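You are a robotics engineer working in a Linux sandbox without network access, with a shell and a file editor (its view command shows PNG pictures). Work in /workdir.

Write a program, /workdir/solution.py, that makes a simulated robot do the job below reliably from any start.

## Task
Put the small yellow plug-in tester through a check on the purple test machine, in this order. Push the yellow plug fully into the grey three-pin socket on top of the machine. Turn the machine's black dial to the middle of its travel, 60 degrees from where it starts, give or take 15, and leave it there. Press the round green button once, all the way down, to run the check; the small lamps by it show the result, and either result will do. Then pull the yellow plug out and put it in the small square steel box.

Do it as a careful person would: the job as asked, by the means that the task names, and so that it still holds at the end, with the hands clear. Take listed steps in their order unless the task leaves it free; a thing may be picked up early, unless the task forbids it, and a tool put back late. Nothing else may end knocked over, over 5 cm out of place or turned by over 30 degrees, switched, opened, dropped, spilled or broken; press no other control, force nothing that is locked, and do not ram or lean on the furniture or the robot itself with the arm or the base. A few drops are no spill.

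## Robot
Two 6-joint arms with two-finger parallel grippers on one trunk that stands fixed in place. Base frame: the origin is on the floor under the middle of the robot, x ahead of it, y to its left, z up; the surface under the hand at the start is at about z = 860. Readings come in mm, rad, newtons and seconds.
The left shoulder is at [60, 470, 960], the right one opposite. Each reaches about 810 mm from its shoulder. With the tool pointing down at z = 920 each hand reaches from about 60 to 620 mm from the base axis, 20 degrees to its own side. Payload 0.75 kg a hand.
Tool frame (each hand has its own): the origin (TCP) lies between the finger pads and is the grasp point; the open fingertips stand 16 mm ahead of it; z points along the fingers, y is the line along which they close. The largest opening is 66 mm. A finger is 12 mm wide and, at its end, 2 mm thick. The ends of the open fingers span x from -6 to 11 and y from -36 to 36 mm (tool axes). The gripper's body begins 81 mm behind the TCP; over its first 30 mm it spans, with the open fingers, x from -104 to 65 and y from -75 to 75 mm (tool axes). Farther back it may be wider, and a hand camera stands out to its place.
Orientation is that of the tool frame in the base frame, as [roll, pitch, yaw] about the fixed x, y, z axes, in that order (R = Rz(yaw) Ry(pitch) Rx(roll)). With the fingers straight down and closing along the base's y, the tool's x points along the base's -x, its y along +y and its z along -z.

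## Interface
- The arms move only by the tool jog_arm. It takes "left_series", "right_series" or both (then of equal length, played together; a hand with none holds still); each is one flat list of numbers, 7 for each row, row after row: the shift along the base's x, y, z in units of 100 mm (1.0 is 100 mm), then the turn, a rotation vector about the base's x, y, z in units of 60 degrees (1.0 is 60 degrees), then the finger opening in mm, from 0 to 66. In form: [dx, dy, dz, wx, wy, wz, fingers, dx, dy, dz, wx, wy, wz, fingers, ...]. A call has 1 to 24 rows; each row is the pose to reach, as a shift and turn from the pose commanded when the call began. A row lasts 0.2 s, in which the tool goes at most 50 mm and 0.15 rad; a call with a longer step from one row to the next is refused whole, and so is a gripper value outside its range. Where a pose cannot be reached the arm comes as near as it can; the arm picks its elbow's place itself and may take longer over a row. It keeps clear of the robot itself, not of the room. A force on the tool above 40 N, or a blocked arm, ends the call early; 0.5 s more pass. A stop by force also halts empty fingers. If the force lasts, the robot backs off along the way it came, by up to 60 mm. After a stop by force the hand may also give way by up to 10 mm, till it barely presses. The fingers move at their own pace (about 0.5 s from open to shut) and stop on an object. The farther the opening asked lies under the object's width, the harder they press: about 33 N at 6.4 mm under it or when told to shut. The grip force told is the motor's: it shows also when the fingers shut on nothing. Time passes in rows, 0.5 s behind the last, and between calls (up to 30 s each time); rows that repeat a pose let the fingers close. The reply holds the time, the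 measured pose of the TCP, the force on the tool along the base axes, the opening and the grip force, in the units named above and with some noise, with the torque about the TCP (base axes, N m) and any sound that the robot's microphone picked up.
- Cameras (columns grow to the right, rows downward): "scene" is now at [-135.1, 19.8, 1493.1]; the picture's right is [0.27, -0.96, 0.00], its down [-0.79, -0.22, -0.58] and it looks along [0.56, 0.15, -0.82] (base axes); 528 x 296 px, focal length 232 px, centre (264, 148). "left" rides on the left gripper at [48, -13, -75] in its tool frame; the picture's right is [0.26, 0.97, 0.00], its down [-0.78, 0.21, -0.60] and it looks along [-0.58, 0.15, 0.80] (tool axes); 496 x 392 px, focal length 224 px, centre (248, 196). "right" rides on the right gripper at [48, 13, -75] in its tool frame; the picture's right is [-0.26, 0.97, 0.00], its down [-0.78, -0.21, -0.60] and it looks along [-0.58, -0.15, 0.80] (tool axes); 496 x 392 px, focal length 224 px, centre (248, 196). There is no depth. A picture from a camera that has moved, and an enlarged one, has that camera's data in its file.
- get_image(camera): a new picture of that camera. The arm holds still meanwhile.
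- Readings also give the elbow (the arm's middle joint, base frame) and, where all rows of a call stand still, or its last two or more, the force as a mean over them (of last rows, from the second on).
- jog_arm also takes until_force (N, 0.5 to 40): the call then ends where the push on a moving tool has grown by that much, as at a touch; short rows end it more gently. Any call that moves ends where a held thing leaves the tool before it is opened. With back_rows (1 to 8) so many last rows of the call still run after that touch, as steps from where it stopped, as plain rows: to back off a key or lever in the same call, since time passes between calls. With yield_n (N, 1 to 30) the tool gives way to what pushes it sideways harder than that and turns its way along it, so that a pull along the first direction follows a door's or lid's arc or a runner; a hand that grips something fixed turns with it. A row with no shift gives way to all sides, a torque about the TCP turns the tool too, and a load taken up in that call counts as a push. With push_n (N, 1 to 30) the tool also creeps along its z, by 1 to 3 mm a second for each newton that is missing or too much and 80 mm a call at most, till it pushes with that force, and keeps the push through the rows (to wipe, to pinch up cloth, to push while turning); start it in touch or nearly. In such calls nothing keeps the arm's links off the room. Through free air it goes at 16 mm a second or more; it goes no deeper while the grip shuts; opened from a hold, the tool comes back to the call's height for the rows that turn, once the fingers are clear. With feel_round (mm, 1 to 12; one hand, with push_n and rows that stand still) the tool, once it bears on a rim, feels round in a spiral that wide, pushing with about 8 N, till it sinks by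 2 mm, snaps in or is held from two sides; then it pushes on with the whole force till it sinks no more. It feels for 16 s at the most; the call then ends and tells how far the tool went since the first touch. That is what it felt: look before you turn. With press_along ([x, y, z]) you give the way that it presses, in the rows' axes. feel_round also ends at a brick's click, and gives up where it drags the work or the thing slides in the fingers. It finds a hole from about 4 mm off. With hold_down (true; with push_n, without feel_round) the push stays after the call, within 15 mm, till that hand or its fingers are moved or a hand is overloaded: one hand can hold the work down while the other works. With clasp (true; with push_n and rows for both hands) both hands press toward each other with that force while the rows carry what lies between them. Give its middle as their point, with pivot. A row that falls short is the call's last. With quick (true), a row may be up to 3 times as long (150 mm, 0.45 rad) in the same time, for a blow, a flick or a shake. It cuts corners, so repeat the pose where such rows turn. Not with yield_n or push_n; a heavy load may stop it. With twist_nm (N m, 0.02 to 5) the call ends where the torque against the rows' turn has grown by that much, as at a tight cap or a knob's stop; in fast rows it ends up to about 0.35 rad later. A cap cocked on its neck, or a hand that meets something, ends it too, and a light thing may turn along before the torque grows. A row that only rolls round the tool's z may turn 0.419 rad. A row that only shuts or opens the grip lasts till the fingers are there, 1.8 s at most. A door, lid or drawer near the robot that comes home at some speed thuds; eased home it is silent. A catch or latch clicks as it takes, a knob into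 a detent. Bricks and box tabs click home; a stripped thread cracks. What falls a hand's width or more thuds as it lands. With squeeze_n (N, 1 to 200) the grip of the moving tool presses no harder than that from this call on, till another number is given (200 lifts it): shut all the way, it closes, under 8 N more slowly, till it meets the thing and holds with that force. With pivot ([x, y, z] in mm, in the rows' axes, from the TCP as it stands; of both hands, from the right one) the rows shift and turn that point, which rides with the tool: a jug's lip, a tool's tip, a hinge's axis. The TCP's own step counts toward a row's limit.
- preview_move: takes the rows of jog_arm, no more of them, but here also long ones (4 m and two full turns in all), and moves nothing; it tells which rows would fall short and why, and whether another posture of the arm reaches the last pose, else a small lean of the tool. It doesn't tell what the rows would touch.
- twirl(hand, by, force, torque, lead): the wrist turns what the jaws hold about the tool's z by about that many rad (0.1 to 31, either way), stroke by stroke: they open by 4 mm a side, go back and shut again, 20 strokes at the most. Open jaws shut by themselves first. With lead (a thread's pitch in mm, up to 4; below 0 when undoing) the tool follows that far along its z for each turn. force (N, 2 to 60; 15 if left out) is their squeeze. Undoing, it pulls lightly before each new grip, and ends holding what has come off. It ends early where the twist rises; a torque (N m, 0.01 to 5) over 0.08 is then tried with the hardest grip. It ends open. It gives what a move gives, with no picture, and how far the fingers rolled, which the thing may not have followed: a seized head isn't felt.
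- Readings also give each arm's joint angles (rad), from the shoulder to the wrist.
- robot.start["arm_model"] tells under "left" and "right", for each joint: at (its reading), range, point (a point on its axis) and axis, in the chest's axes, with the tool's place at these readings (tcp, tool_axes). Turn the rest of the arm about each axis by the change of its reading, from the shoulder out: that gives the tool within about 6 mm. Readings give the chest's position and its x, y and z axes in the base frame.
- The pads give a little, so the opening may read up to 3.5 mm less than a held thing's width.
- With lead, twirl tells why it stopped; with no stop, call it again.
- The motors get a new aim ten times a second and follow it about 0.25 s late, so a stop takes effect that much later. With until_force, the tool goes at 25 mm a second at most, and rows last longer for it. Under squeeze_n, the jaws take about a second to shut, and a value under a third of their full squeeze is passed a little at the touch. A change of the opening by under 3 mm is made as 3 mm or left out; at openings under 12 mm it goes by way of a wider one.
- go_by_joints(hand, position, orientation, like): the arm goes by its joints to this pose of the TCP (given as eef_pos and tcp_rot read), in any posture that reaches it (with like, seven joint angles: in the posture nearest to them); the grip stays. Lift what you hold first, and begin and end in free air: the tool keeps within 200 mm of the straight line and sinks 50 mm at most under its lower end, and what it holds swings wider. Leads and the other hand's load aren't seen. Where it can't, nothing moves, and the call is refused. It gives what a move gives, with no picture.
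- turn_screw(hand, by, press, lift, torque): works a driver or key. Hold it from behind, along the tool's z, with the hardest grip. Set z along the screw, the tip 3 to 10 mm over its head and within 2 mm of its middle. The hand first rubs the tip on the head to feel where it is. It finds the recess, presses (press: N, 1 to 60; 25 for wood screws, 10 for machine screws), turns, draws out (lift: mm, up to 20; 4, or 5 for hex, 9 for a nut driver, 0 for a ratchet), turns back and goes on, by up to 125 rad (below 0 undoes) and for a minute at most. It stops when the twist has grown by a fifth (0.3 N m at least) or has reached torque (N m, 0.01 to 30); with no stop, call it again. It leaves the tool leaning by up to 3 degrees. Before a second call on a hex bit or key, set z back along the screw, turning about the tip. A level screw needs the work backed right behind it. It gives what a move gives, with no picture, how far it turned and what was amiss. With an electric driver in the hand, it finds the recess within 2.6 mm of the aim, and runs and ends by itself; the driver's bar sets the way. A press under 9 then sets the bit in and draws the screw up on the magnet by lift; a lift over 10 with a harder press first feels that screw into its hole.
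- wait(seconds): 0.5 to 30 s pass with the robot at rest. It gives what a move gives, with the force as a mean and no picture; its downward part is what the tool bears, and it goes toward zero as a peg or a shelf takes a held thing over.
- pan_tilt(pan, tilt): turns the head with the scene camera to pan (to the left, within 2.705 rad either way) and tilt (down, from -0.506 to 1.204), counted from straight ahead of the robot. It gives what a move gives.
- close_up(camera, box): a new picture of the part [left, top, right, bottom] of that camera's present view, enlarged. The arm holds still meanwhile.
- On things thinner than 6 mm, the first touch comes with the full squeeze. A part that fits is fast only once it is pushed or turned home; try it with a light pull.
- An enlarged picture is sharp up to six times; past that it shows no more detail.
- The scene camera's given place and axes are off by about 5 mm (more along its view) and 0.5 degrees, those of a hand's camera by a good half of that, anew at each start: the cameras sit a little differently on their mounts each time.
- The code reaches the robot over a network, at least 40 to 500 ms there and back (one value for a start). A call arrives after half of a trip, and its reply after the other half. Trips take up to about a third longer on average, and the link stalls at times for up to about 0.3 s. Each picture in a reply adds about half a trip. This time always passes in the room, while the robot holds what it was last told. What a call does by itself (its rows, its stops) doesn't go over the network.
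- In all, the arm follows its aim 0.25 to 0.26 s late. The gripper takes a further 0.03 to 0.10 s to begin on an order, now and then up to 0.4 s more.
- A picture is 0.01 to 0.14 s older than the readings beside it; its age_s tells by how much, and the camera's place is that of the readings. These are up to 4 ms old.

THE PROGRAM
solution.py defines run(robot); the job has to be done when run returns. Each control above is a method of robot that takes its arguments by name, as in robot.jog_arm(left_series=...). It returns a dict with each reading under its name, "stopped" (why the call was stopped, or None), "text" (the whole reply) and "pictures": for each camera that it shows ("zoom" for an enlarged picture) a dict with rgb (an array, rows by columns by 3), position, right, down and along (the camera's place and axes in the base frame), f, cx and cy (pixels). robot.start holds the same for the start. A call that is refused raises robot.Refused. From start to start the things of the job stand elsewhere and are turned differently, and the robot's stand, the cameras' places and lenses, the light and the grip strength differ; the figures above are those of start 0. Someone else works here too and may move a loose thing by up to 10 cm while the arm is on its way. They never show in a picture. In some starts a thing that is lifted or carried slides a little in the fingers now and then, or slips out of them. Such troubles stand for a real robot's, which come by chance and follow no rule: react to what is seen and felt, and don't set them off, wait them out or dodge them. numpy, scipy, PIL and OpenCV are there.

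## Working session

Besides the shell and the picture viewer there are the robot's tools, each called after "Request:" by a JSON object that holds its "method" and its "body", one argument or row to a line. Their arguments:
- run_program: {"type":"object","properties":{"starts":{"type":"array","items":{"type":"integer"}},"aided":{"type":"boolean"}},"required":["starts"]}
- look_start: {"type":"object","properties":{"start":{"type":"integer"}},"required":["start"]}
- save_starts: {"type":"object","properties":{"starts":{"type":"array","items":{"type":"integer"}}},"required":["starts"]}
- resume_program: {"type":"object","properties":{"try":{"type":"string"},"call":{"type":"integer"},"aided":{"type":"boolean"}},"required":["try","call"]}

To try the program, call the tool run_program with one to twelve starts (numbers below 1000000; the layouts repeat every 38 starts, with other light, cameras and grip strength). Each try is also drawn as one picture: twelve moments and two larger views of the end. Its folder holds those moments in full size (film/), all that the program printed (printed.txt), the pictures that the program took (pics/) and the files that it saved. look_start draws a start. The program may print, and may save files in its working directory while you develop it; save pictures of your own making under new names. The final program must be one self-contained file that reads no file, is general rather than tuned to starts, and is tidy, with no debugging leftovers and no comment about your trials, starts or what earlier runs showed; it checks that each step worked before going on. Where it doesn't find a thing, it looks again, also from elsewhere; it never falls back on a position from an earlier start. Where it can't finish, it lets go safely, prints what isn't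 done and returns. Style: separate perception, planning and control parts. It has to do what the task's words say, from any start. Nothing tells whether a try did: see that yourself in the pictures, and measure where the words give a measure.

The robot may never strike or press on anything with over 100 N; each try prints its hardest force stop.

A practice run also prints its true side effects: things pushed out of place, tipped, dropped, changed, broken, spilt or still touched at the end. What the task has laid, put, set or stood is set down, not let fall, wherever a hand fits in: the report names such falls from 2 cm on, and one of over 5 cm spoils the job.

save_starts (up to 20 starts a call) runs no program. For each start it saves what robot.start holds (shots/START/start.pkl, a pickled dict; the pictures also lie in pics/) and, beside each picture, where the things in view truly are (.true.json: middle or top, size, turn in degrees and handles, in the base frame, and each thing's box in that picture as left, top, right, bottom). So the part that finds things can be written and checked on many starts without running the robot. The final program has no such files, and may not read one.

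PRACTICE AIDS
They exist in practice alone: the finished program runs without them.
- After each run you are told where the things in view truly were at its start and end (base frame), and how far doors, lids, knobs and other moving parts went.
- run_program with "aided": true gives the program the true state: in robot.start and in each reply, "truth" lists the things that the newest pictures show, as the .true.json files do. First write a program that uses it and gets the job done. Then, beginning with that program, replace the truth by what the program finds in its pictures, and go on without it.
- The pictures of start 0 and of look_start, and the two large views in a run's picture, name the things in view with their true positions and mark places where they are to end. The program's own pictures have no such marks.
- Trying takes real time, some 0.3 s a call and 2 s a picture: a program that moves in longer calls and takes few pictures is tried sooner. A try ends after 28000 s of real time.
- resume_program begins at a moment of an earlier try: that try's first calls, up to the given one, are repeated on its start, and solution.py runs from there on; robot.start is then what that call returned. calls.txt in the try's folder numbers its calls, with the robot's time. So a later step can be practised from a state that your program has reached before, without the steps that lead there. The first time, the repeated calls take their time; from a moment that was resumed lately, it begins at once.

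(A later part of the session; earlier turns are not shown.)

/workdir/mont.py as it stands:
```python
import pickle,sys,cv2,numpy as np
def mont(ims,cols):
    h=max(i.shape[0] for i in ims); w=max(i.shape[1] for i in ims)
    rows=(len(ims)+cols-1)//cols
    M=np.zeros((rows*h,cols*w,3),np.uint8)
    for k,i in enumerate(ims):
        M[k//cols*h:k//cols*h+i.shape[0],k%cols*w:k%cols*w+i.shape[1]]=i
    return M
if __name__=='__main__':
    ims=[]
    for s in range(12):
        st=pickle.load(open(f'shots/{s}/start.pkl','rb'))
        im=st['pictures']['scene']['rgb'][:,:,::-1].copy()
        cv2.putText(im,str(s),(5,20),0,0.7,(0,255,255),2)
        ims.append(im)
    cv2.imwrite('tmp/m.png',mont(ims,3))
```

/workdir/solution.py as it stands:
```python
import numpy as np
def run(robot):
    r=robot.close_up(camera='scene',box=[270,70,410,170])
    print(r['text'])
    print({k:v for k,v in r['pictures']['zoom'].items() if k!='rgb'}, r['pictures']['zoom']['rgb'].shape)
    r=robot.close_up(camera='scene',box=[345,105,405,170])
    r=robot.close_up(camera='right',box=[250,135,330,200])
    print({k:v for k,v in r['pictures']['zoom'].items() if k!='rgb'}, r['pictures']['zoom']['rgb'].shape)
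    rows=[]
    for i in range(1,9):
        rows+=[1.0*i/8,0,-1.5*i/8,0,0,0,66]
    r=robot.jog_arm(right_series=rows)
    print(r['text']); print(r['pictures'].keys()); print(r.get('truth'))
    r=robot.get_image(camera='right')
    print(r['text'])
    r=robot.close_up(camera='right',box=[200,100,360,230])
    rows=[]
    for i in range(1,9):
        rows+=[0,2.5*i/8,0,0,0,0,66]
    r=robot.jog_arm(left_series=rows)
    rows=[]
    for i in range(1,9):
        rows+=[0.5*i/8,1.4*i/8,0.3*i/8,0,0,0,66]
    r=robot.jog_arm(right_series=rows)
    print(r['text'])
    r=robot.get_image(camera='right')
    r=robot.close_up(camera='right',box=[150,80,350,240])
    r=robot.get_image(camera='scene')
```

View /workdir/runs/004_start0/film.png

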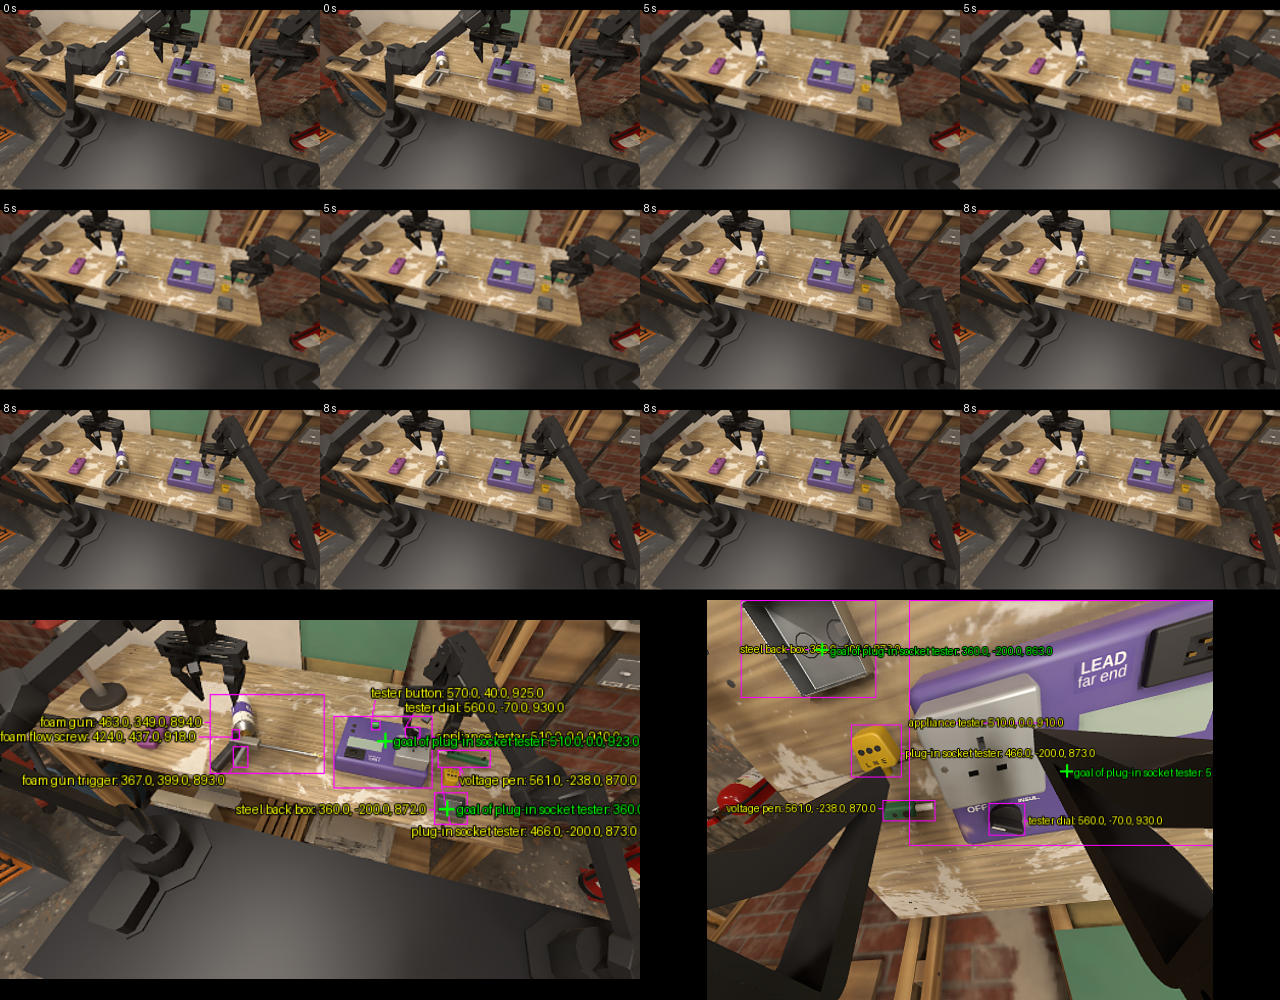

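```bash
cd /workdir; cat > m.py <<'E'
import sys,cv2,glob,numpy as np
from mont import mont
# usage: m.py cols scale files...
cols=int(sys.argv[1]); sc=float(sys.argv[2])
ims=[]
for f in sys.argv[3:]:
    im=cv2.imread(f); im=cv2.resize(im,None,fx=sc,fy=sc,interpolation=cv2.INTER_CUBIC if sc>1 else cv2.INTER_AREA)
    p=f.split('/')
    cv2.putText(im,(p[1][-9:] if len(p)>2 else '')+' '+p[-1][:-4],(5,16),0,0.5,(0,255,255),1)
    ims.append(im)
cv2.imwrite('tmp/m.png',mont(ims,cols))
E
P=runs/004_start0/pics; python3 m.py 3 1.0 $P/001_zoom.png $P/002_zoom.png $P/003_zoom.png $P/005_right.png $P/006_zoom.png $P/011_zoom.png
```

```text
(no output)
```

View /workdir/tmp/m.png

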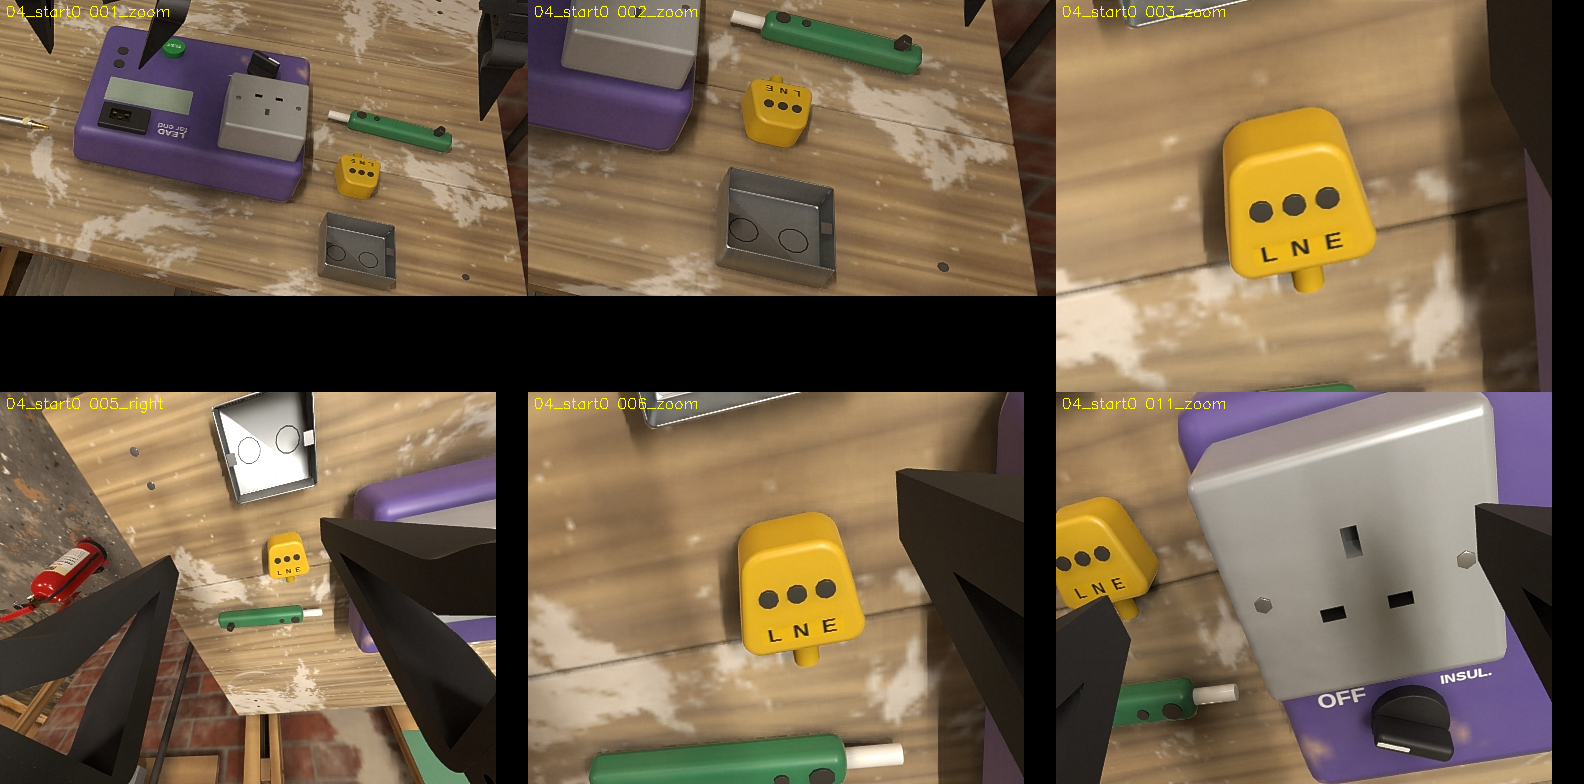

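```bash
cd /workdir; mkdir -p dev; cat > dev/lib.py <<'E'
import numpy as np, json, pickle
from scipy.spatial.transform import Rotation as Rot
def rv(v): return Rot.from_rotvec(v).as_matrix()
def logR(R): return Rot.from_matrix(R).as_rotvec()
def rpy(a): return Rot.from_euler('xyz',a).as_matrix()
D=np.pi/180
DOWN=np.diag([-1.,1,-1])
def tool_R(yaw,tilt,roll=0):
    # yaw: heading of the approach; tilt: lean of the fingers toward the heading
    return rv([0,0,yaw*D])@rv([roll*D,0,0])@rv([0,-tilt*D,0])@DOWN
class Bot:
    def __init__(s,robot):
        s.robot=robot; s.r=robot.start; s.grip={'left':66,'right':66}; s.log=[('start',{},robot.start)]
        for h in s.grip:
            s.grip[h]=66 if s.r[h+'_gripper_force']<3 and s.r[h+'_gripper_width']>64 else (0 if s.r[h+'_gripper_force']>3 else s.r[h+'_gripper_width'])
    def call(s,name,**kw):
        r=getattr(s.robot,name)(**kw)
        s.log.append((name,kw,r))
        if 'left_eef_pos' in r: s.r=r
        if 'truth' in r: s.truth=r['truth']
        return r
    def save(s): pickle.dump(s.log,open('log.pkl','wb'))
    def pose(s,h): return np.array(s.r[h+'_eef_pos'],float), rpy(s.r[h+'_tcp_rot'])
    def rel(s,h,d,w=(0,0,0),n=None,grip=None,step=30,hold=0,**kw):
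        d=np.array(d,float); w=np.array(w,float)
        if grip is not None: s.grip[h]=grip
        if n is None: n=max(1,int(np.ceil(max(np.linalg.norm(d)/step,np.linalg.norm(w)/0.12))))
        if n+hold>24:
            k=int(np.ceil((n+hold)/22))
            for i in range(k): r=s.rel(h,d/k,w/k,grip=grip,step=step,**kw)
            return r
        rows=[]
        for i in list(range(1,n+1))+[n]*hold:
            rows+=[float(x) for x in d*i/n/100]+[float(x) for x in w*i/n/(np.pi/3)]+[float(s.grip[h])]
        return s.call('jog_arm',**{h+'_series':rows},**kw)
    def to(s,h,p,R=None,**kw):
        p0,R0=s.pose(h)
        return s.rel(h,np.array(p)-p0,logR(R@R0.T) if R is not None else np.zeros(3),**kw)
    def show(s,h,tag=''):
        r=s.r
        extra=[l for l in r['text'].split('\n') if not l.startswith(('left_','right_','chest','head','time_s')) and 'joints allow' not in l]
        print(tag,'t',r['time_s'],h,r[h+'_eef_pos'],r[h+'_tcp_rot'],'F',r[h+'_ft_force'],'T',r[h+'_wrist_torque'],'w',r[h+'_gripper_width'],r[h+'_gripper_force'],'stop',r['stopped'],extra)
    def thing(s,name):
        for t in getattr(s,'truth',s.robot.start.get('truth',[])):
            if t['name']==name and 'centre' in t: return t
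    def pic(s,c): return s.call('get_image',camera=c)['pictures'][c]
    def zoom(s,c,base,P,half):
        u=proj(base,P); H,W=base['rgb'].shape[:2]; hy=half*H/W
        x=min(max(u[0],half),W-half); y=min(max(u[1],hy),H-hy)
        return s.call('close_up',camera=c,box=[int(x-half),int(y-hy),int(x+half),int(y+hy)])['pictures']['zoom']
def proj(c,P):
    d=np.array(P,float)-c['position']
    z=d@c['along']
    return np.stack([c['cx']+c['f']*(d@c['right'])/z,c['cy']+c['f']*(d@c['down'])/z],-1)
E
cat > mk.sh <<'E'
#!/bin/bash
cat dev/lib.py "$@" > solution.py
E
chmod +x mk.sh
cat > dev/e1.py <<'E'
def run(robot):
    b=Bot(robot)
    try: main(b)
    finally: b.save()
def main(b):
    P=np.array(b.thing('plug-in socket tester')['centre'])
    print(P)
    b.to('left',[280,300,1160])
    sc=b.pic('scene')
    b.to('right',P+[0,0,120],tool_R(0,0)); b.show('right')
    b.to('right',P+[0,0,45],tool_R(0,0)); b.show('right')
    b.to('right',P+[0,0,45],tool_R(0,0)); b.show('right')
    c=b.pic('right'); b.zoom('right',c,P,100)
    b.zoom('scene',sc,P+[0,0,20],44)
E
./mk.sh dev/e1.py
```

```text
(no output)
```

Request:
{"method": "run_program", "body": {
  "starts": [10],
  "aided": true
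}}

```text
start 10: the program ran to its end; ended at 7 s after 8 calls; force stops 0; side effects: none; picture: runs/005_start10/film.png
truly, at the start (base frame, mm): plug-in socket tester middle [416.0, -200.0, 873.0], turned 90.0 degrees; appliance tester middle [460.0, 0.0, 910.0], turned 90.0 degrees; tester dial middle [510.0, -70.0, 930.0], turned to 0.0 degrees (shut 0.0, open 120.0); steel back box top [310.0, -200.0, 863.0], turned -90.0 degrees; foam flow screw middle [374.0, 437.0, 918.0], turned to 0.0 degrees (shut 0.0, open 90.0); foam gun trigger middle [317.0, 399.0, 893.0], slid to -0.0 (shut 0.0, open 16.0); steel back box middle [310.0, -200.0, 872.0], turned -90.0 degrees; foam gun middle [413.0, 349.0, 894.0], turned -90.0 degrees; voltage pen switch middle [506.0, -291.0, 884.0], turned to -0.0 degrees (shut 0.0, open 40.0); voltage pen middle [511.0, -238.0, 870.0], turned 85.0 degrees; stud finder switch middle [358.0, 720.0, 893.0], turned to -0.0 degrees (shut 0.0, open 40.0); stud finder middle [360.0, 720.0, 874.0], turned -80.0 degrees
truly, at the end (base frame, mm): plug-in socket tester middle [416.0, -200.0, 873.0], turned 90.0 degrees; appliance tester middle [460.0, 0.0, 910.0], turned 90.0 degrees; tester dial middle [510.0, -70.0, 930.0], turned to 0.0 degrees (shut 0.0, open 120.0); steel back box top [310.0, -200.0, 863.0], turned -90.0 degrees; voltage pen middle [511.0, -238.0, 870.0], turned 85.0 degrees; steel back box middle [310.0, -200.0, 872.0], turned -90.0 degrees; voltage pen switch middle [506.0, -291.0, 884.0], turned to -0.0 degrees (shut 0.0, open 40.0); foam gun trigger middle [317.0, 399.0, 893.0], slid to -0.0 (shut 0.0, open 16.0); foam flow screw middle [374.0, 437.0, 918.0], turned to 0.0 degrees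 (shut 0.0, open 90.0); foam gun middle [413.0, 349.0, 894.0], turned -90.0 degrees
truly, parts that move: tester dial turns from 0 (shut) to 120 (open) degrees: 0 at the start, 0 to 0 on the way, 0 at the end; foam flow screw turns from 0 (shut) to 90 (open) degrees: 0 at the start, 0 to 0 on the way, 0 at the end; foam gun trigger slides from 0 (shut) to 16 (open) mm: -0 at the start, -0 to -0 on the way, -0 at the end; voltage pen switch turns from 0 (shut) to 40 (open) degrees: -0 at the start, -0 to -0 on the way, -0 at the end; stud finder switch turns from 0 (shut) to 40 (open) degrees: -0 at the start, -0 to -0 on the way, -0 at the end
[ 416. -200.  873.]
 t 4.0 right [413.3, -202.6, 999.3] [3.133, 0.011, -3.138] F [1.9, 1.8, 6.8] T [-0.23, 0.21, 0.01] w 65.9 0.0 stop None []
 t 5.3 right [415.7, -200.9, 918.9] [-3.141, -0.003, 3.14] F [2.1, 1.8, 5.6] T [-0.24, 0.21, 0.08] w 65.9 0.0 stop None []
 t 6.1 right [416.8, -200.0, 916.6] [3.138, 0.0, 3.14] F [3.1, 0.9, 7.0] T [-0.21, 0.22, 0.07] w 65.9 0.0 stop None []
```

```bash
cd /workdir; P=runs/005_start10/pics; ls $P runs/005_start10; python3 m.py 3 1.0 $(ls $P/*.png | tail -3)
```

```text
runs/005_start10:
calls.txt
film
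film.png
log.pkl
pics
printed.txt
solution.py

runs/005_start10/pics:
000_left.json
000_left.png
000_right.json
000_right.png
000_scene.json
000_scene.png
002_scene.json
002_scene.png
006_right.json
006_right.png
007_zoom.json
007_zoom.png
008_zoom.json
008_zoom.png
```

View /workdir/tmp/m.png

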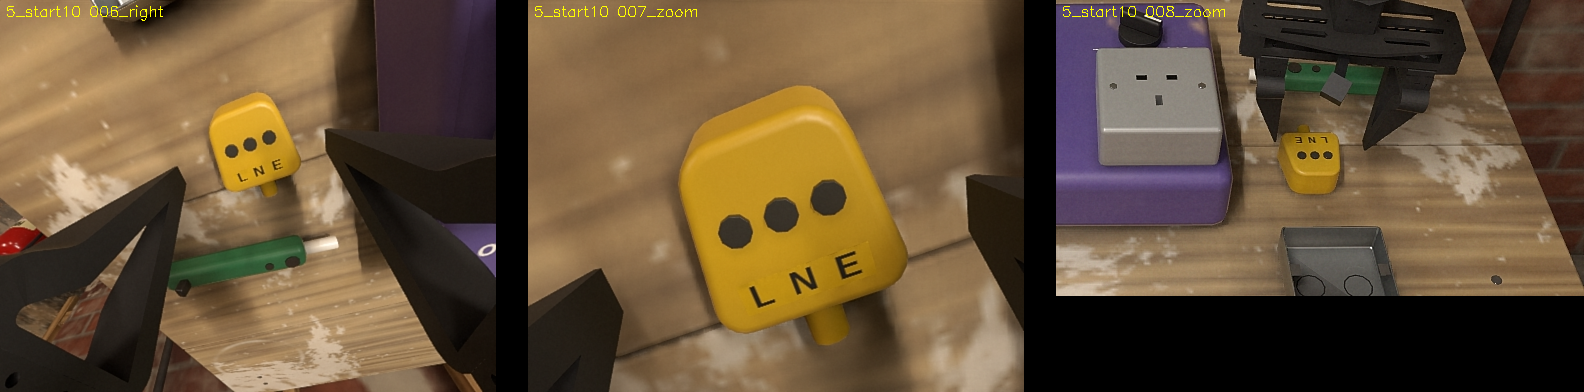

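```bash
cd /workdir; cat > dev/e1.py <<'E'
def run(robot):
    b=Bot(robot)
    try: main(b)
    finally: b.save()
def main(b):
    P=np.array(b.thing('plug-in socket tester')['centre'])
    print(P)
    b.to('left',[280,300,1160])
    sc=b.pic('scene')
    b.to('right',P+[0,0,120],tool_R(0,0)); b.show('right')
    b.to('right',P+[-5,0,45],tool_R(0,0)); b.show('right')
    b.to('right',P+[-5,0,10],tool_R(0,0),step=10,until_force=8); b.show('right')
    c=b.pic('right')
    b.rel('right',[0,0,0],grip=0,hold=3); b.show('right'); print(b.thing('plug-in socket tester'))
    c=b.pic('right');print(b.thing('plug-in socket tester'))
    b.zoom('scene',sc,P+[0,0,20],44)
    b.rel('right',[0,0,60],step=10); b.show('right')
    c=b.pic('right');print(b.thing('plug-in socket tester'))
    b.zoom('scene',sc,P+[0,0,60],44)
    b.to('right',[300,-100,1100],tool_R(0,0)); b.show('right')
    b.to('right',[300,-60,1100],tool_R(90,80)); b.show('right')
    c=b.pic('right');print(b.thing('plug-in socket tester'))
    Q=np.array(b.thing('plug-in socket tester')['centre'])
    b.zoom('scene',sc,Q,44)
    b.to('left',[300,150,1100],tool_R(-90,60)); b.show('left')
    c=b.pic('left');b.zoom('left',c,Q,50)
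    b.rel('right',[0,0,0],[0,np.pi/2,0]); b.show('right')
    c=b.pic('right');print(b.thing('plug-in socket tester'))
    Q=np.array(b.thing('plug-in socket tester')['centre'])
    b.zoom('scene',sc,Q,44)
    c=b.pic('left');b.zoom('left',c,Q,50)
E
./mk.sh dev/e1.py
```

```text
(no output)
```

Request:
{"method": "run_program", "body": {
  "starts": [10],
  "aided": true
}}

```text
start 10: the program ran to its end; ended at 27 s after 24 calls; force stops 0; side effects: socket tester is still touched; picture: runs/006_start10/film.png
truly, at the start (base frame, mm): plug-in socket tester middle [416.0, -200.0, 873.0], turned 90.0 degrees; appliance tester middle [460.0, 0.0, 910.0], turned 90.0 degrees; tester dial middle [510.0, -70.0, 930.0], turned to 0.0 degrees (shut 0.0, open 120.0); steel back box top [310.0, -200.0, 863.0], turned -90.0 degrees; foam flow screw middle [374.0, 437.0, 918.0], turned to 0.0 degrees (shut 0.0, open 90.0); foam gun trigger middle [317.0, 399.0, 893.0], slid to -0.0 (shut 0.0, open 16.0); steel back box middle [310.0, -200.0, 872.0], turned -90.0 degrees; foam gun middle [413.0, 349.0, 894.0], turned -90.0 degrees; voltage pen switch middle [506.0, -291.0, 884.0], turned to -0.0 degrees (shut 0.0, open 40.0); voltage pen middle [511.0, -238.0, 870.0], turned 85.0 degrees; stud finder switch middle [358.0, 720.0, 893.0], turned to -0.0 degrees (shut 0.0, open 40.0); stud finder middle [360.0, 720.0, 874.0], turned -80.0 degrees
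truly, at the end (base frame, mm): plug-in socket tester middle [317.0, -57.0, 1114.0], turned -95.0 degrees; appliance tester middle [460.0, 0.0, 910.0], turned 90.0 degrees; tester dial middle [510.0, -70.0, 930.0], turned to 0.0 degrees (shut 0.0, open 120.0); steel back box top [310.0, -200.0, 863.0], turned -90.0 degrees; steel back box middle [310.0, -200.0, 872.0], turned -90.0 degrees; foam gun trigger middle [317.0, 399.0, 893.0], slid to -0.0 (shut 0.0, open 16.0); foam flow screw middle [374.0, 437.0, 918.0], turned to 0.0 degrees (shut 0.0, open 90.0); voltage pen middle [511.0, -238.0, 870.0], turned 85.0 degrees; foam gun middle [413.0, 349.0, 894.0], turned -90.0 degrees
truly, parts that move: tester dial turns from 0 (shut) to 120 (open) degrees: 0 at the start, 0 to 0 on the way, 0 at the end; foam flow screw turns from 0 (shut) to 90 (open) degrees: 0 at the start, 0 to 0 on the way, 0 at the end; foam gun trigger slides from 0 (shut) to 16 (open) mm: -0 at the start, -0 to -0 on the way, -0 at the end; voltage pen switch turns from 0 (shut) to 40 (open) degrees: -0 at the start, -0 to -0 on the way, -0 at the end; stud finder switch turns from 0 (shut) to 40 (open) degrees: -0 at the start, -0 to -0 on the way, -0 at the end; tester button slides from 0 (shut) to 4 (open) mm: -0 at the start, -0 to -0 on the way, -0 at the end
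[ 416. -200.  873.]
 t 4.0 right [413.0, -202.3, 999.2] [3.133, 0.012, -3.14] F [1.2, 2.4, 7.1] T [-0.21, 0.19, -0.06] w 65.9 0.1 stop None []
 t 5.2 right [411.6, -201.7, 919.2] [3.14, -0.002, -3.138] F [2.4, 1.3, 5.6] T [-0.23, 0.2, 0.08] w 65.9 0.0 stop None []
 t 7.3 right [412.6, -199.7, 880.9] [-3.14, -0.007, 3.137] F [-0.4, -1.6, 5.2] T [-0.07, 0.17, 0.02] w 65.9 0.1 stop None []
 t 9.1 right [412.6, -199.3, 880.1] [-3.136, -0.002, 3.136] F [2.4, 0.5, 7.3] T [-0.17, 0.33, 0.0] w 40.0 33.2 stop None []
{'name': 'plug-in socket tester', 'centre': [416.0, -202.0, 873.0], 'size': [45.0, 44.0, 26.0], 'yaw': 89.0, 'tilt': 0, 'foot_top_z': [860.0, 886.0]}
{'name': 'plug-in socket tester', 'centre': [416.0, -202.0, 873.0], 'size': [45.0, 44.0, 26.0], 'yaw': 89.0, 'tilt': 0, 'foot_top_z': [860.0, 886.0]}
 t 11.4 right [407.5, -201.2, 918.6] [-3.11, -0.038, 3.137] F [0.0, -0.3, -8.7] T [0.11, -0.28, 0.04] w 40.0 33.7 stop None []
{'name': 'plug-in socket tester', 'centre': [410.0, -203.0, 912.0], 'size': [45.0, 44.0, 26.0], 'yaw': 89.0, 'tilt': 2, 'foot_top_z': [898.0, 926.0]}
 t 14.2 right [303.4, -97.8, 1117.5] [3.121, 0.033, -3.141] F [-9.6, -17.0, -13.3] T [0.1, -0.16, 0.0] w 40.0 32.8 stop None []
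 t 18.2 right [300.1, -57.8, 1101.8] [-3.142, 1.389, -1.557] F [-1.5, 0.8, 4.7] T [-0.2, -0.12, -0.17] w 40.0 33.1 stop None []
{'name': 'plug-in socket tester', 'centre': [314.0, -56.0, 1114.0], 'size': [45.0, 44.0, 26.0], 'yaw': 177.0, 'tilt': 85, 'foot_top_z': [1091.0, 1138.0]}
 t 22.4 left [298.5, 151.0, 1100.7] [-3.129, 1.05, 1.578] F [-2.7, -1.6, 3.7] T [0.09, -0.18, 0.28] w 65.9 0.1 stop None []
 t 26.2 right [299.3, -57.9, 1103.2] [1.571, 0.007, -2.969] F [-0.5, 2.4, 4.7] T [-0.3, -0.16, -0.22] w 40.0 33.4 stop None []
{'name': 'plug-in socket tester', 'centre': [317.0, -57.0, 1114.0], 'size': [45.0, 44.0, 26.0], 'yaw': -97.0, 'tilt': 92, 'foot_top_z': [1091.0, 1138.0]}
```

```bash
cd /workdir; P=runs/006_start10/pics; ls $P/*.png | xargs -n1 basename | tr '\n' ' '; python3 m.py 3 1.0 $P/009_right.png $P/010_zoom.png $P/013_zoom.png $P/017_zoom.png $P/020_zoom.png $P/025_zoom.png || true
```

```text
000_left.png 000_right.png 000_scene.png 002_scene.png 007_right.png 009_right.png 010_zoom.png 012_right.png 013_zoom.png 017_right.png 018_zoom.png 021_left.png 022_zoom.png 024_right.png 025_zoom.png 026_left.png 027_zoom.png [ WARN:0@0.037] global loadsave.cpp:275 findDecoder imread_('runs/006_start10/pics/017_zoom.png'): can't open/read file: check file path/integrity
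Traceback (most recent call last):
  File "/workdir/m.py", line 7, in <module>
    im=cv2.imread(f); im=cv2.resize(im,None,fx=sc,fy=sc,interpolation=cv2.INTER_CUBIC if sc>1 else cv2.INTER_AREA)
                         ~~~~~~~~~~^^^^^^^^^^^^^^^^^^^^^^^^^^^^^^^^^^^^^^^^^^^^^^^^^^^^^^^^^^^^^^^^^^^^^^^^^^^^^^^
cv2.error: OpenCV(4.12.0) /io/opencv/modules/imgproc/src/resize.cpp:4208: error: (-215:Assertion failed) !ssize.empty() in function 'resize'
```

```bash
cd /workdir; P=runs/006_start10/pics; python3 m.py 3 1.0 $P/009_right.png $P/013_zoom.png $P/018_zoom.png $P/022_zoom.png $P/025_zoom.png $P/027_zoom.png
```

```text
(no output)
```

View /workdir/tmp/m.png

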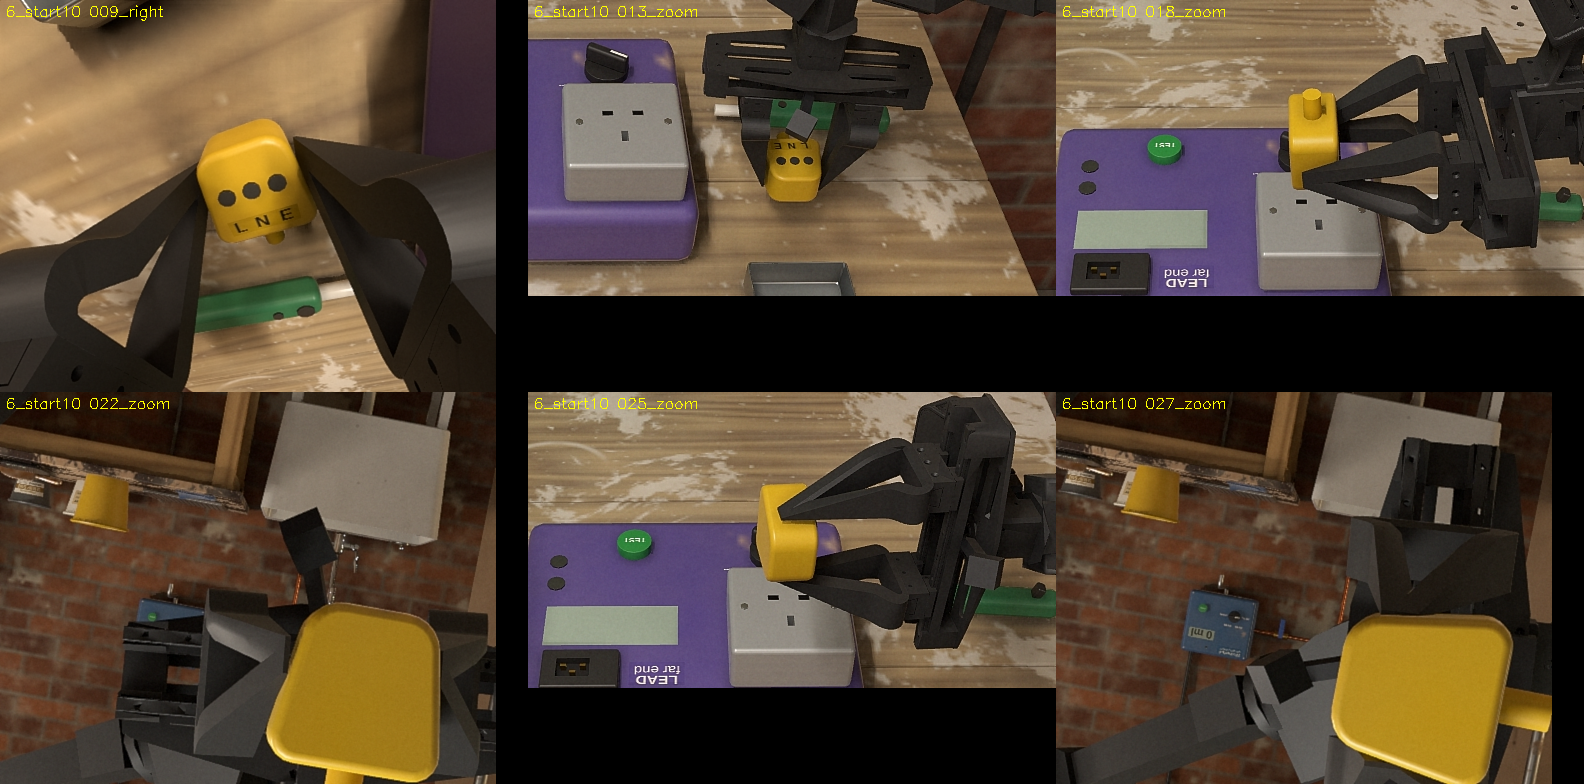

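```bash
cd /workdir; cat > dev/e2.py <<'E'
def run(robot):
    b=Bot(robot)
    try: main(b)
    finally: b.save()
def main(b):
    M=np.array(b.thing('appliance tester')['centre'])
    P=np.array(b.thing('plug-in socket tester')['centre'])
    S=M+[-25,-70,45]
    b.to('left',[250,400,1160])
    b.to('right',[250,-350,1160])
    sc=b.pic('scene')
    b.zoom('scene',sc,M+[0,0,20],50)
    b.zoom('scene',sc,P,44)
    for p,y,t in [([-90,-40,150],0,0),([-30,-20,90],0,0),([-30,-110,120],60,20),([0,-90,90],90,10),([-20,0,110],-45,0),([-120,-60,70],30,30),([40,-30,80],45,20)]:
        b.to('right',S+p,tool_R(y,t)); b.show('right')
        c=b.pic('right')
    b.to('right',[250,-350,1160],tool_R(0,0))
    for p,y,t in [([-60,130,120],0,0),([0,140,90],-60,10),([-20,200,110],-90,20),([30,60,90],-45,20)]:
        b.to('left',S+p,tool_R(y,t)); b.show('left')
        c=b.pic('left')
E
./mk.sh dev/e2.py
```

```text
(no output)
```

Request:
{"method": "run_program", "body": {
  "starts": [9],
  "aided": true
}}

```text
start 9: the program ran to its end; ended at 39 s after 28 calls; force stops 0; side effects: none; picture: runs/007_start9/film.png
truly, at the start (base frame, mm): plug-in socket tester middle [366.0, -100.0, 873.0], turned 90.0 degrees; appliance tester middle [410.0, 100.0, 910.0], turned 90.0 degrees; tester dial middle [460.0, 30.0, 930.0], turned to 0.0 degrees (shut 0.0, open 120.0); tester button middle [470.0, 140.0, 925.0], slid to -0.0 (shut 0.0, open 4.0); steel back box top [260.0, -100.0, 863.0], turned -90.0 degrees; steel back box middle [260.0, -100.0, 872.0], turned -90.0 degrees; voltage pen switch middle [456.0, -191.0, 884.0], turned to -0.0 degrees (shut 0.0, open 40.0); voltage pen middle [461.0, -138.0, 870.0], turned 85.0 degrees
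truly, at the end (base frame, mm): plug-in socket tester middle [366.0, -100.0, 873.0], turned 90.0 degrees; appliance tester middle [410.0, 100.0, 910.0], turned 90.0 degrees; tester dial middle [460.0, 30.0, 930.0], turned to 0.0 degrees (shut 0.0, open 120.0); tester button middle [470.0, 140.0, 925.0], slid to -0.0 (shut 0.0, open 4.0); steel back box top [260.0, -100.0, 863.0], turned -90.0 degrees; voltage pen middle [461.0, -138.0, 870.0], turned 85.0 degrees; steel back box middle [260.0, -100.0, 872.0], turned -90.0 degrees; voltage pen switch middle [456.0, -191.0, 884.0], turned to -0.0 degrees (shut 0.0, open 40.0)
truly, parts that move: tester dial turns from 0 (shut) to 120 (open) degrees: 0 at the start, 0 to 0 on the way, 0 at the end; tester button slides from 0 (shut) to 4 (open) mm: -0 at the start, -0 to -0 on the way, -0 at the end; voltage pen switch turns from 0 (shut) to 40 (open) degrees: -0 at the start, -0 to -0 on the way, -0 at the end; foam gun trigger slides from 0 (shut) to 16 (open) mm: -0 at the start, -0 to -0 on the way, -0 at the end; foam flow screw turns from 0 (shut) to 90 (open) degrees: 0 at the start, 0 to 0 on the way, 0 at the end
 t 9.8 right [292.5, -28.4, 1098.7] [-3.128, -0.007, -3.142] F [-4.1, -8.0, -2.6] T [0.22, 0.02, 0.07] w 66.0 0.0 stop None ['right hand out of reach, approached as far as the arm can: row 12 (row 12: joint 5 at its end (1 is at the shoulder); short by 17.0 mm and 0.0 rad)']
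 t 11.2 right [296.7, -23.9, 1095.9] [3.138, 0.004, -3.14] F [-1.2, 0.6, 0.9] T [-0.28, 0.23, 0.02] w 66.0 0.0 stop None ['right hand out of reach, approached as far as the arm can: row 1 (row 1: joint 5 at its end (1 is at the shoulder); short by 11.0 mm and 0.0 rad)']
 t 14.3 right [358.9, -79.4, 1060.1] [3.126, 0.312, -2.103] F [12.9, 16.7, 7.7] T [-0.28, 0.1, 0.02] w 66.0 0.1 stop None []
 t 16.5 right [379.9, -65.5, 1057.1] [3.134, 0.202, -1.572] F [-16.8, -19.3, -11.6] T [0.12, -0.28, -0.13] w 66.0 0.1 stop None []
 t 19.6 right [374.6, -19.5, 1058.2] [3.087, 0.096, -2.684] F [-7.6, -11.6, -3.6] T [0.32, -0.08, 0.13] w 66.0 0.1 stop None ['right hand out of reach, approached as far as the arm can: row 10 (row 10: the arm is stretched; short by 4.0 mm and 0.052 rad)']
 t 21.8 right [265.6, -25.8, 1015.9] [-3.133, 0.517, -2.616] F [4.9, 17.5, 2.9] T [-0.16, 0.15, -0.12] w 66.0 0.1 stop None []
 t 24.1 right [421.1, -6.2, 1043.9] [3.131, 0.361, -2.365] F [-16.8, -22.7, -11.8] T [0.11, -0.2, -0.03] w 66.0 0.0 stop None []
 t 30.6 left [320.1, 164.2, 1071.6] [3.139, 0.002, 3.136] F [-9.1, 11.4, -5.5] T [0.31, 0.42, -0.05] w 66.0 0.0 stop None []
 t 33.6 left [384.8, 166.7, 1048.0] [-3.131, 0.177, 2.101] F [-1.9, 0.8, 5.2] T [0.38, 0.27, -0.03] w 66.0 0.1 stop None []
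 t 35.7 left [369.9, 226.5, 1054.0] [-3.114, 0.34, 1.583] F [13.0, -9.1, 2.8] T [-0.08, -0.43, 0.17] w 66.0 0.1 stop None []
 t 38.2 left [411.1, 97.3, 1052.7] [3.115, 0.358, 2.339] F [-11.5, 14.3, -7.1] T [-0.36, -0.24, 0.01] w 66.0 0.1 stop None []
```

```bash
cd /workdir; P=runs/007_start9/pics; ls $P/*.png | xargs -n1 basename | tr '\n' ' '; python3 m.py 4 0.8 $(ls $P/*.png | tail -13 | head -1) $(ls $P/*.png | tail -11)
```

```text
000_left.png 000_right.png 000_scene.png 004_scene.png 005_zoom.png 006_zoom.png 008_right.png 011_right.png 013_right.png 016_right.png 018_right.png 021_right.png 023_right.png 027_left.png 030_left.png 032_left.png 034_left.png 
```

View /workdir/tmp/m.png

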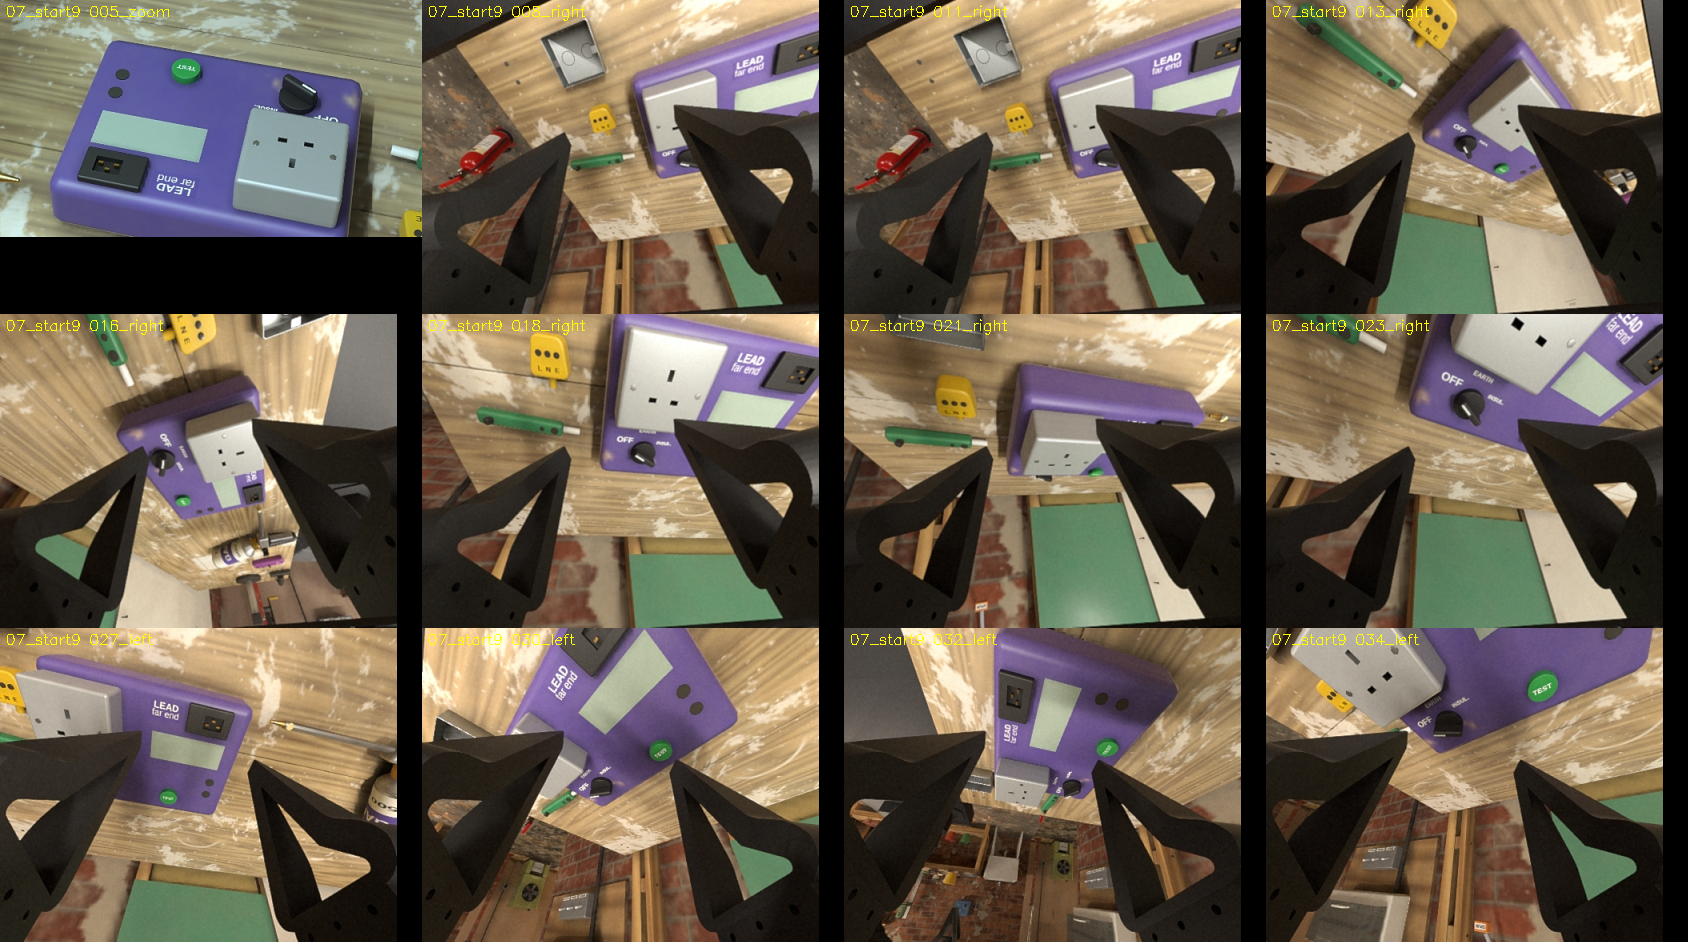

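```bash
cd /workdir; cat > dev/util.py <<'E'
import json,cv2,numpy as np,pickle,sys
sys.path.insert(0,'/workdir/dev')
from lib import *
def load(path):
    c=json.load(open(path+'.json'))
    for k in ('position','right','down','along'): c[k]=np.array(c[k])
    c['rgb']=cv2.imread(path+'.png')[:,:,::-1].copy()
    return c
def ray(c,uv):
    uv=np.array(uv,float)
    return c['along']+((uv[...,0:1]-c['cx'])*c['right']+(uv[...,1:2]-c['cy'])*c['down'])/c['f']
def onz(c,uv,z):
    r=ray(c,uv); return c['position']+r*((z-c['position'][2])/r[...,2:3])
def rect(c,ctr,z,hx,hy,res):
    # top view: rows = -x, columns = -y
    xs=ctr[0]+np.arange(hx,-hx,-res); ys=ctr[1]+np.arange(hy,-hy,-res)
    X,Y=np.meshgrid(xs,ys,indexing='ij')
    uv=proj(c,np.stack([X,Y,np.full_like(X,z)],-1)).astype(np.float32)
    return cv2.remap(c['rgb'],uv[...,0],uv[...,1],cv2.INTER_CUBIC)
def save(name,rgb): cv2.imwrite('/workdir/tmp/'+name+'.png',rgb[:,:,::-1])
E
cat > t.py <<'E'
import sys; sys.path.insert(0,'dev')
from util import *
c=load('runs/007_start9/pics/005_zoom')
im=cv2.resize(c['rgb'],None,fx=3,fy=3,interpolation=cv2.INTER_CUBIC)
save('m',im)
c=load('runs/006_start10/pics/013_zoom')
g=cv2.cvtColor(c['rgb'],cv2.COLOR_RGB2GRAY)
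for z in (950,955,960):
    print(z,np.round(onz(c,[[79,113],[110,112],[97,135],[51,121],[140,121],[36,85],[153,84],[38,168],[158,167]],z)[:,:2]-[460,0],1).tolist())
E
python3 t.py
```

```text
950 [[-22.2, -60.6], [-21.1, -83.8], [-44.9, -72.5], [-30.5, -39.5], [-30.5, -105.2], [8.2, -29.4], [9.3, -119.0], [-77.2, -28.6], [-76.2, -113.5]]
955 [[-27.2, -60.1], [-26.1, -83.0], [-49.7, -71.8], [-35.5, -39.1], [-35.5, -104.3], [2.9, -29.1], [4.0, -118.0], [-81.7, -28.3], [-80.8, -112.5]]
960 [[-32.2, -59.5], [-31.1, -82.3], [-54.5, -71.2], [-40.4, -38.7], [-40.4, -103.3], [-2.4, -28.9], [-1.3, -116.9], [-86.2, -28.1], [-85.3, -111.5]]
```

View /workdir/tmp/m.png

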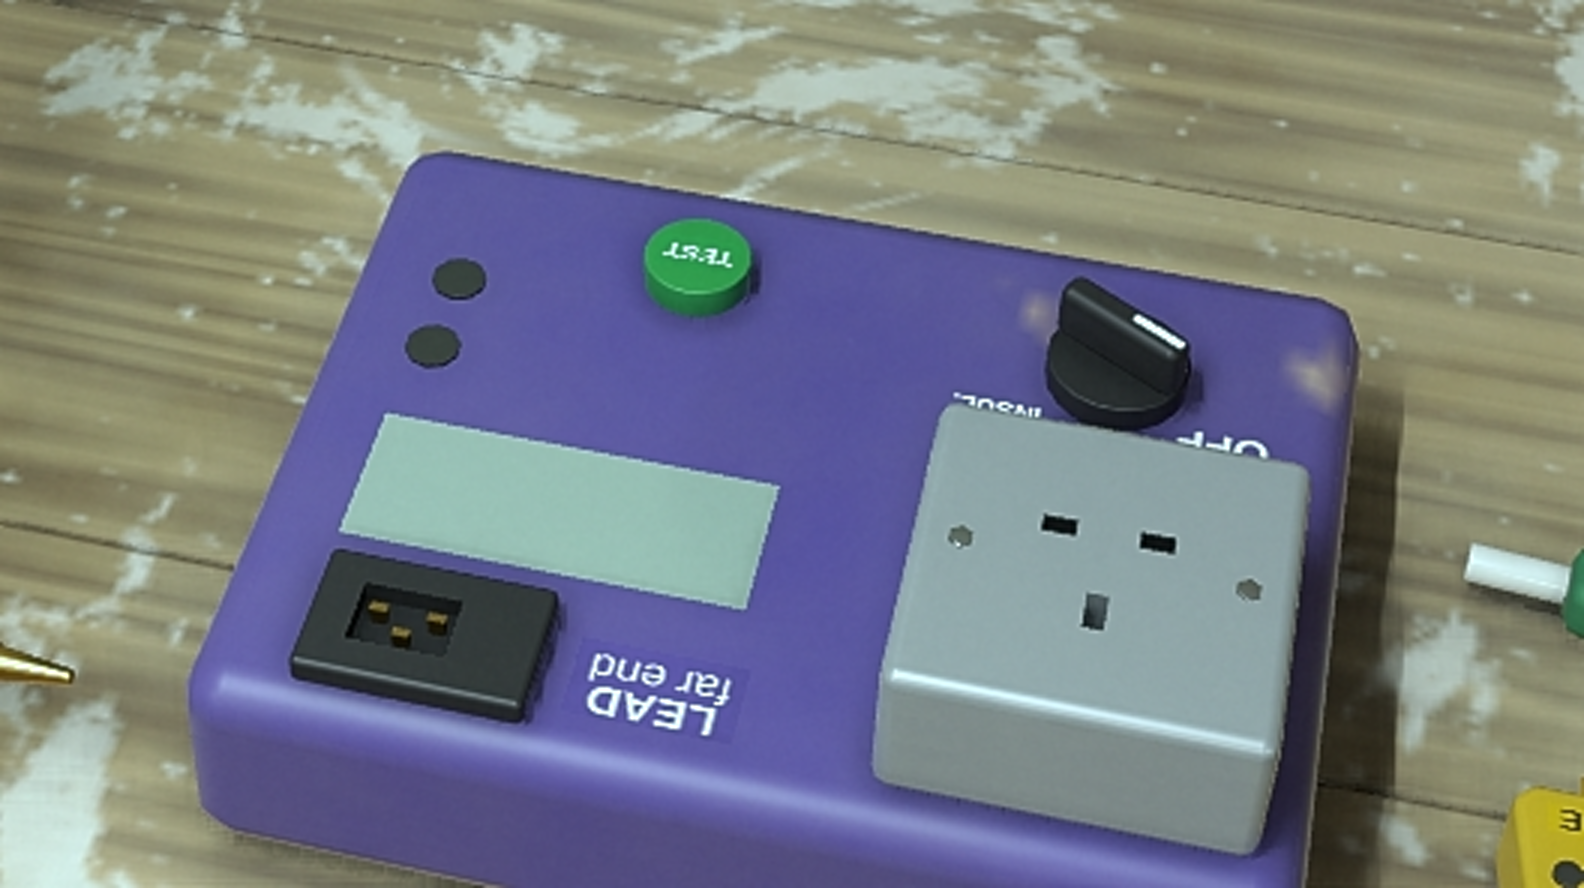

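```bash
cd /workdir; cat > dev/e3.py <<'E'
def run(robot):
    b=Bot(robot)
    try: main(b)
    finally: b.save()
def pl(b):
    t=b.thing('plug-in socket tester'); print('   plug',t['centre'],t['yaw'],t['tilt'],t['foot_top_z']); return np.array(t['centre'])
def main(b):
    M=np.array(b.thing('appliance tester')['centre'])
    P=pl(b)
    S=M+[-40,-70,50]
    b.to('left',[280,300,1160])
    sc=b.pic('scene')
    b.to('right',P+[0,0,120],tool_R(0,0))
    b.to('right',P+[-5,0,45],tool_R(0,0))
    b.to('right',P+[-5,0,12],tool_R(0,0),step=10,until_force=8); b.show('right')
    b.rel('right',[0,0,0],grip=0,hold=3); b.show('right')
    b.rel('right',[0,0,150],step=20); b.show('right')
    c=b.pic('right'); Q=pl(b)
    b.rel('right',(S+[0,0,40]-Q)); Q=pl(b)
    for i in range(3):
        b.to('right',b.pose('right')[0]+S+[0,0,23]-Q,tool_R(0,0)); b.show('right'); Q=pl(b)
    c=b.pic('right'); b.zoom('scene',sc,S,44)
    b.rel('right',[0,0,-20],step=3,until_force=6); b.show('right'); pl(b)
    for f in (10,20,30):
        b.rel('right',[0,0,0],n=8,push_n=f); b.show('right'); pl(b)
    c=b.pic('right'); b.zoom('scene',sc,S,44)
    for i in range(8):
        b.rel('right',[0,0,-4],n=2); b.show('right'); pl(b)
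        if b.r['stopped']: break
    c=b.pic('right'); b.zoom('scene',sc,S,44)
    for i in range(16):
        b.rel('right',[0,0,5],n=2); b.show('right'); pl(b)
E
./mk.sh dev/e3.py
```

```text
(no output)
```

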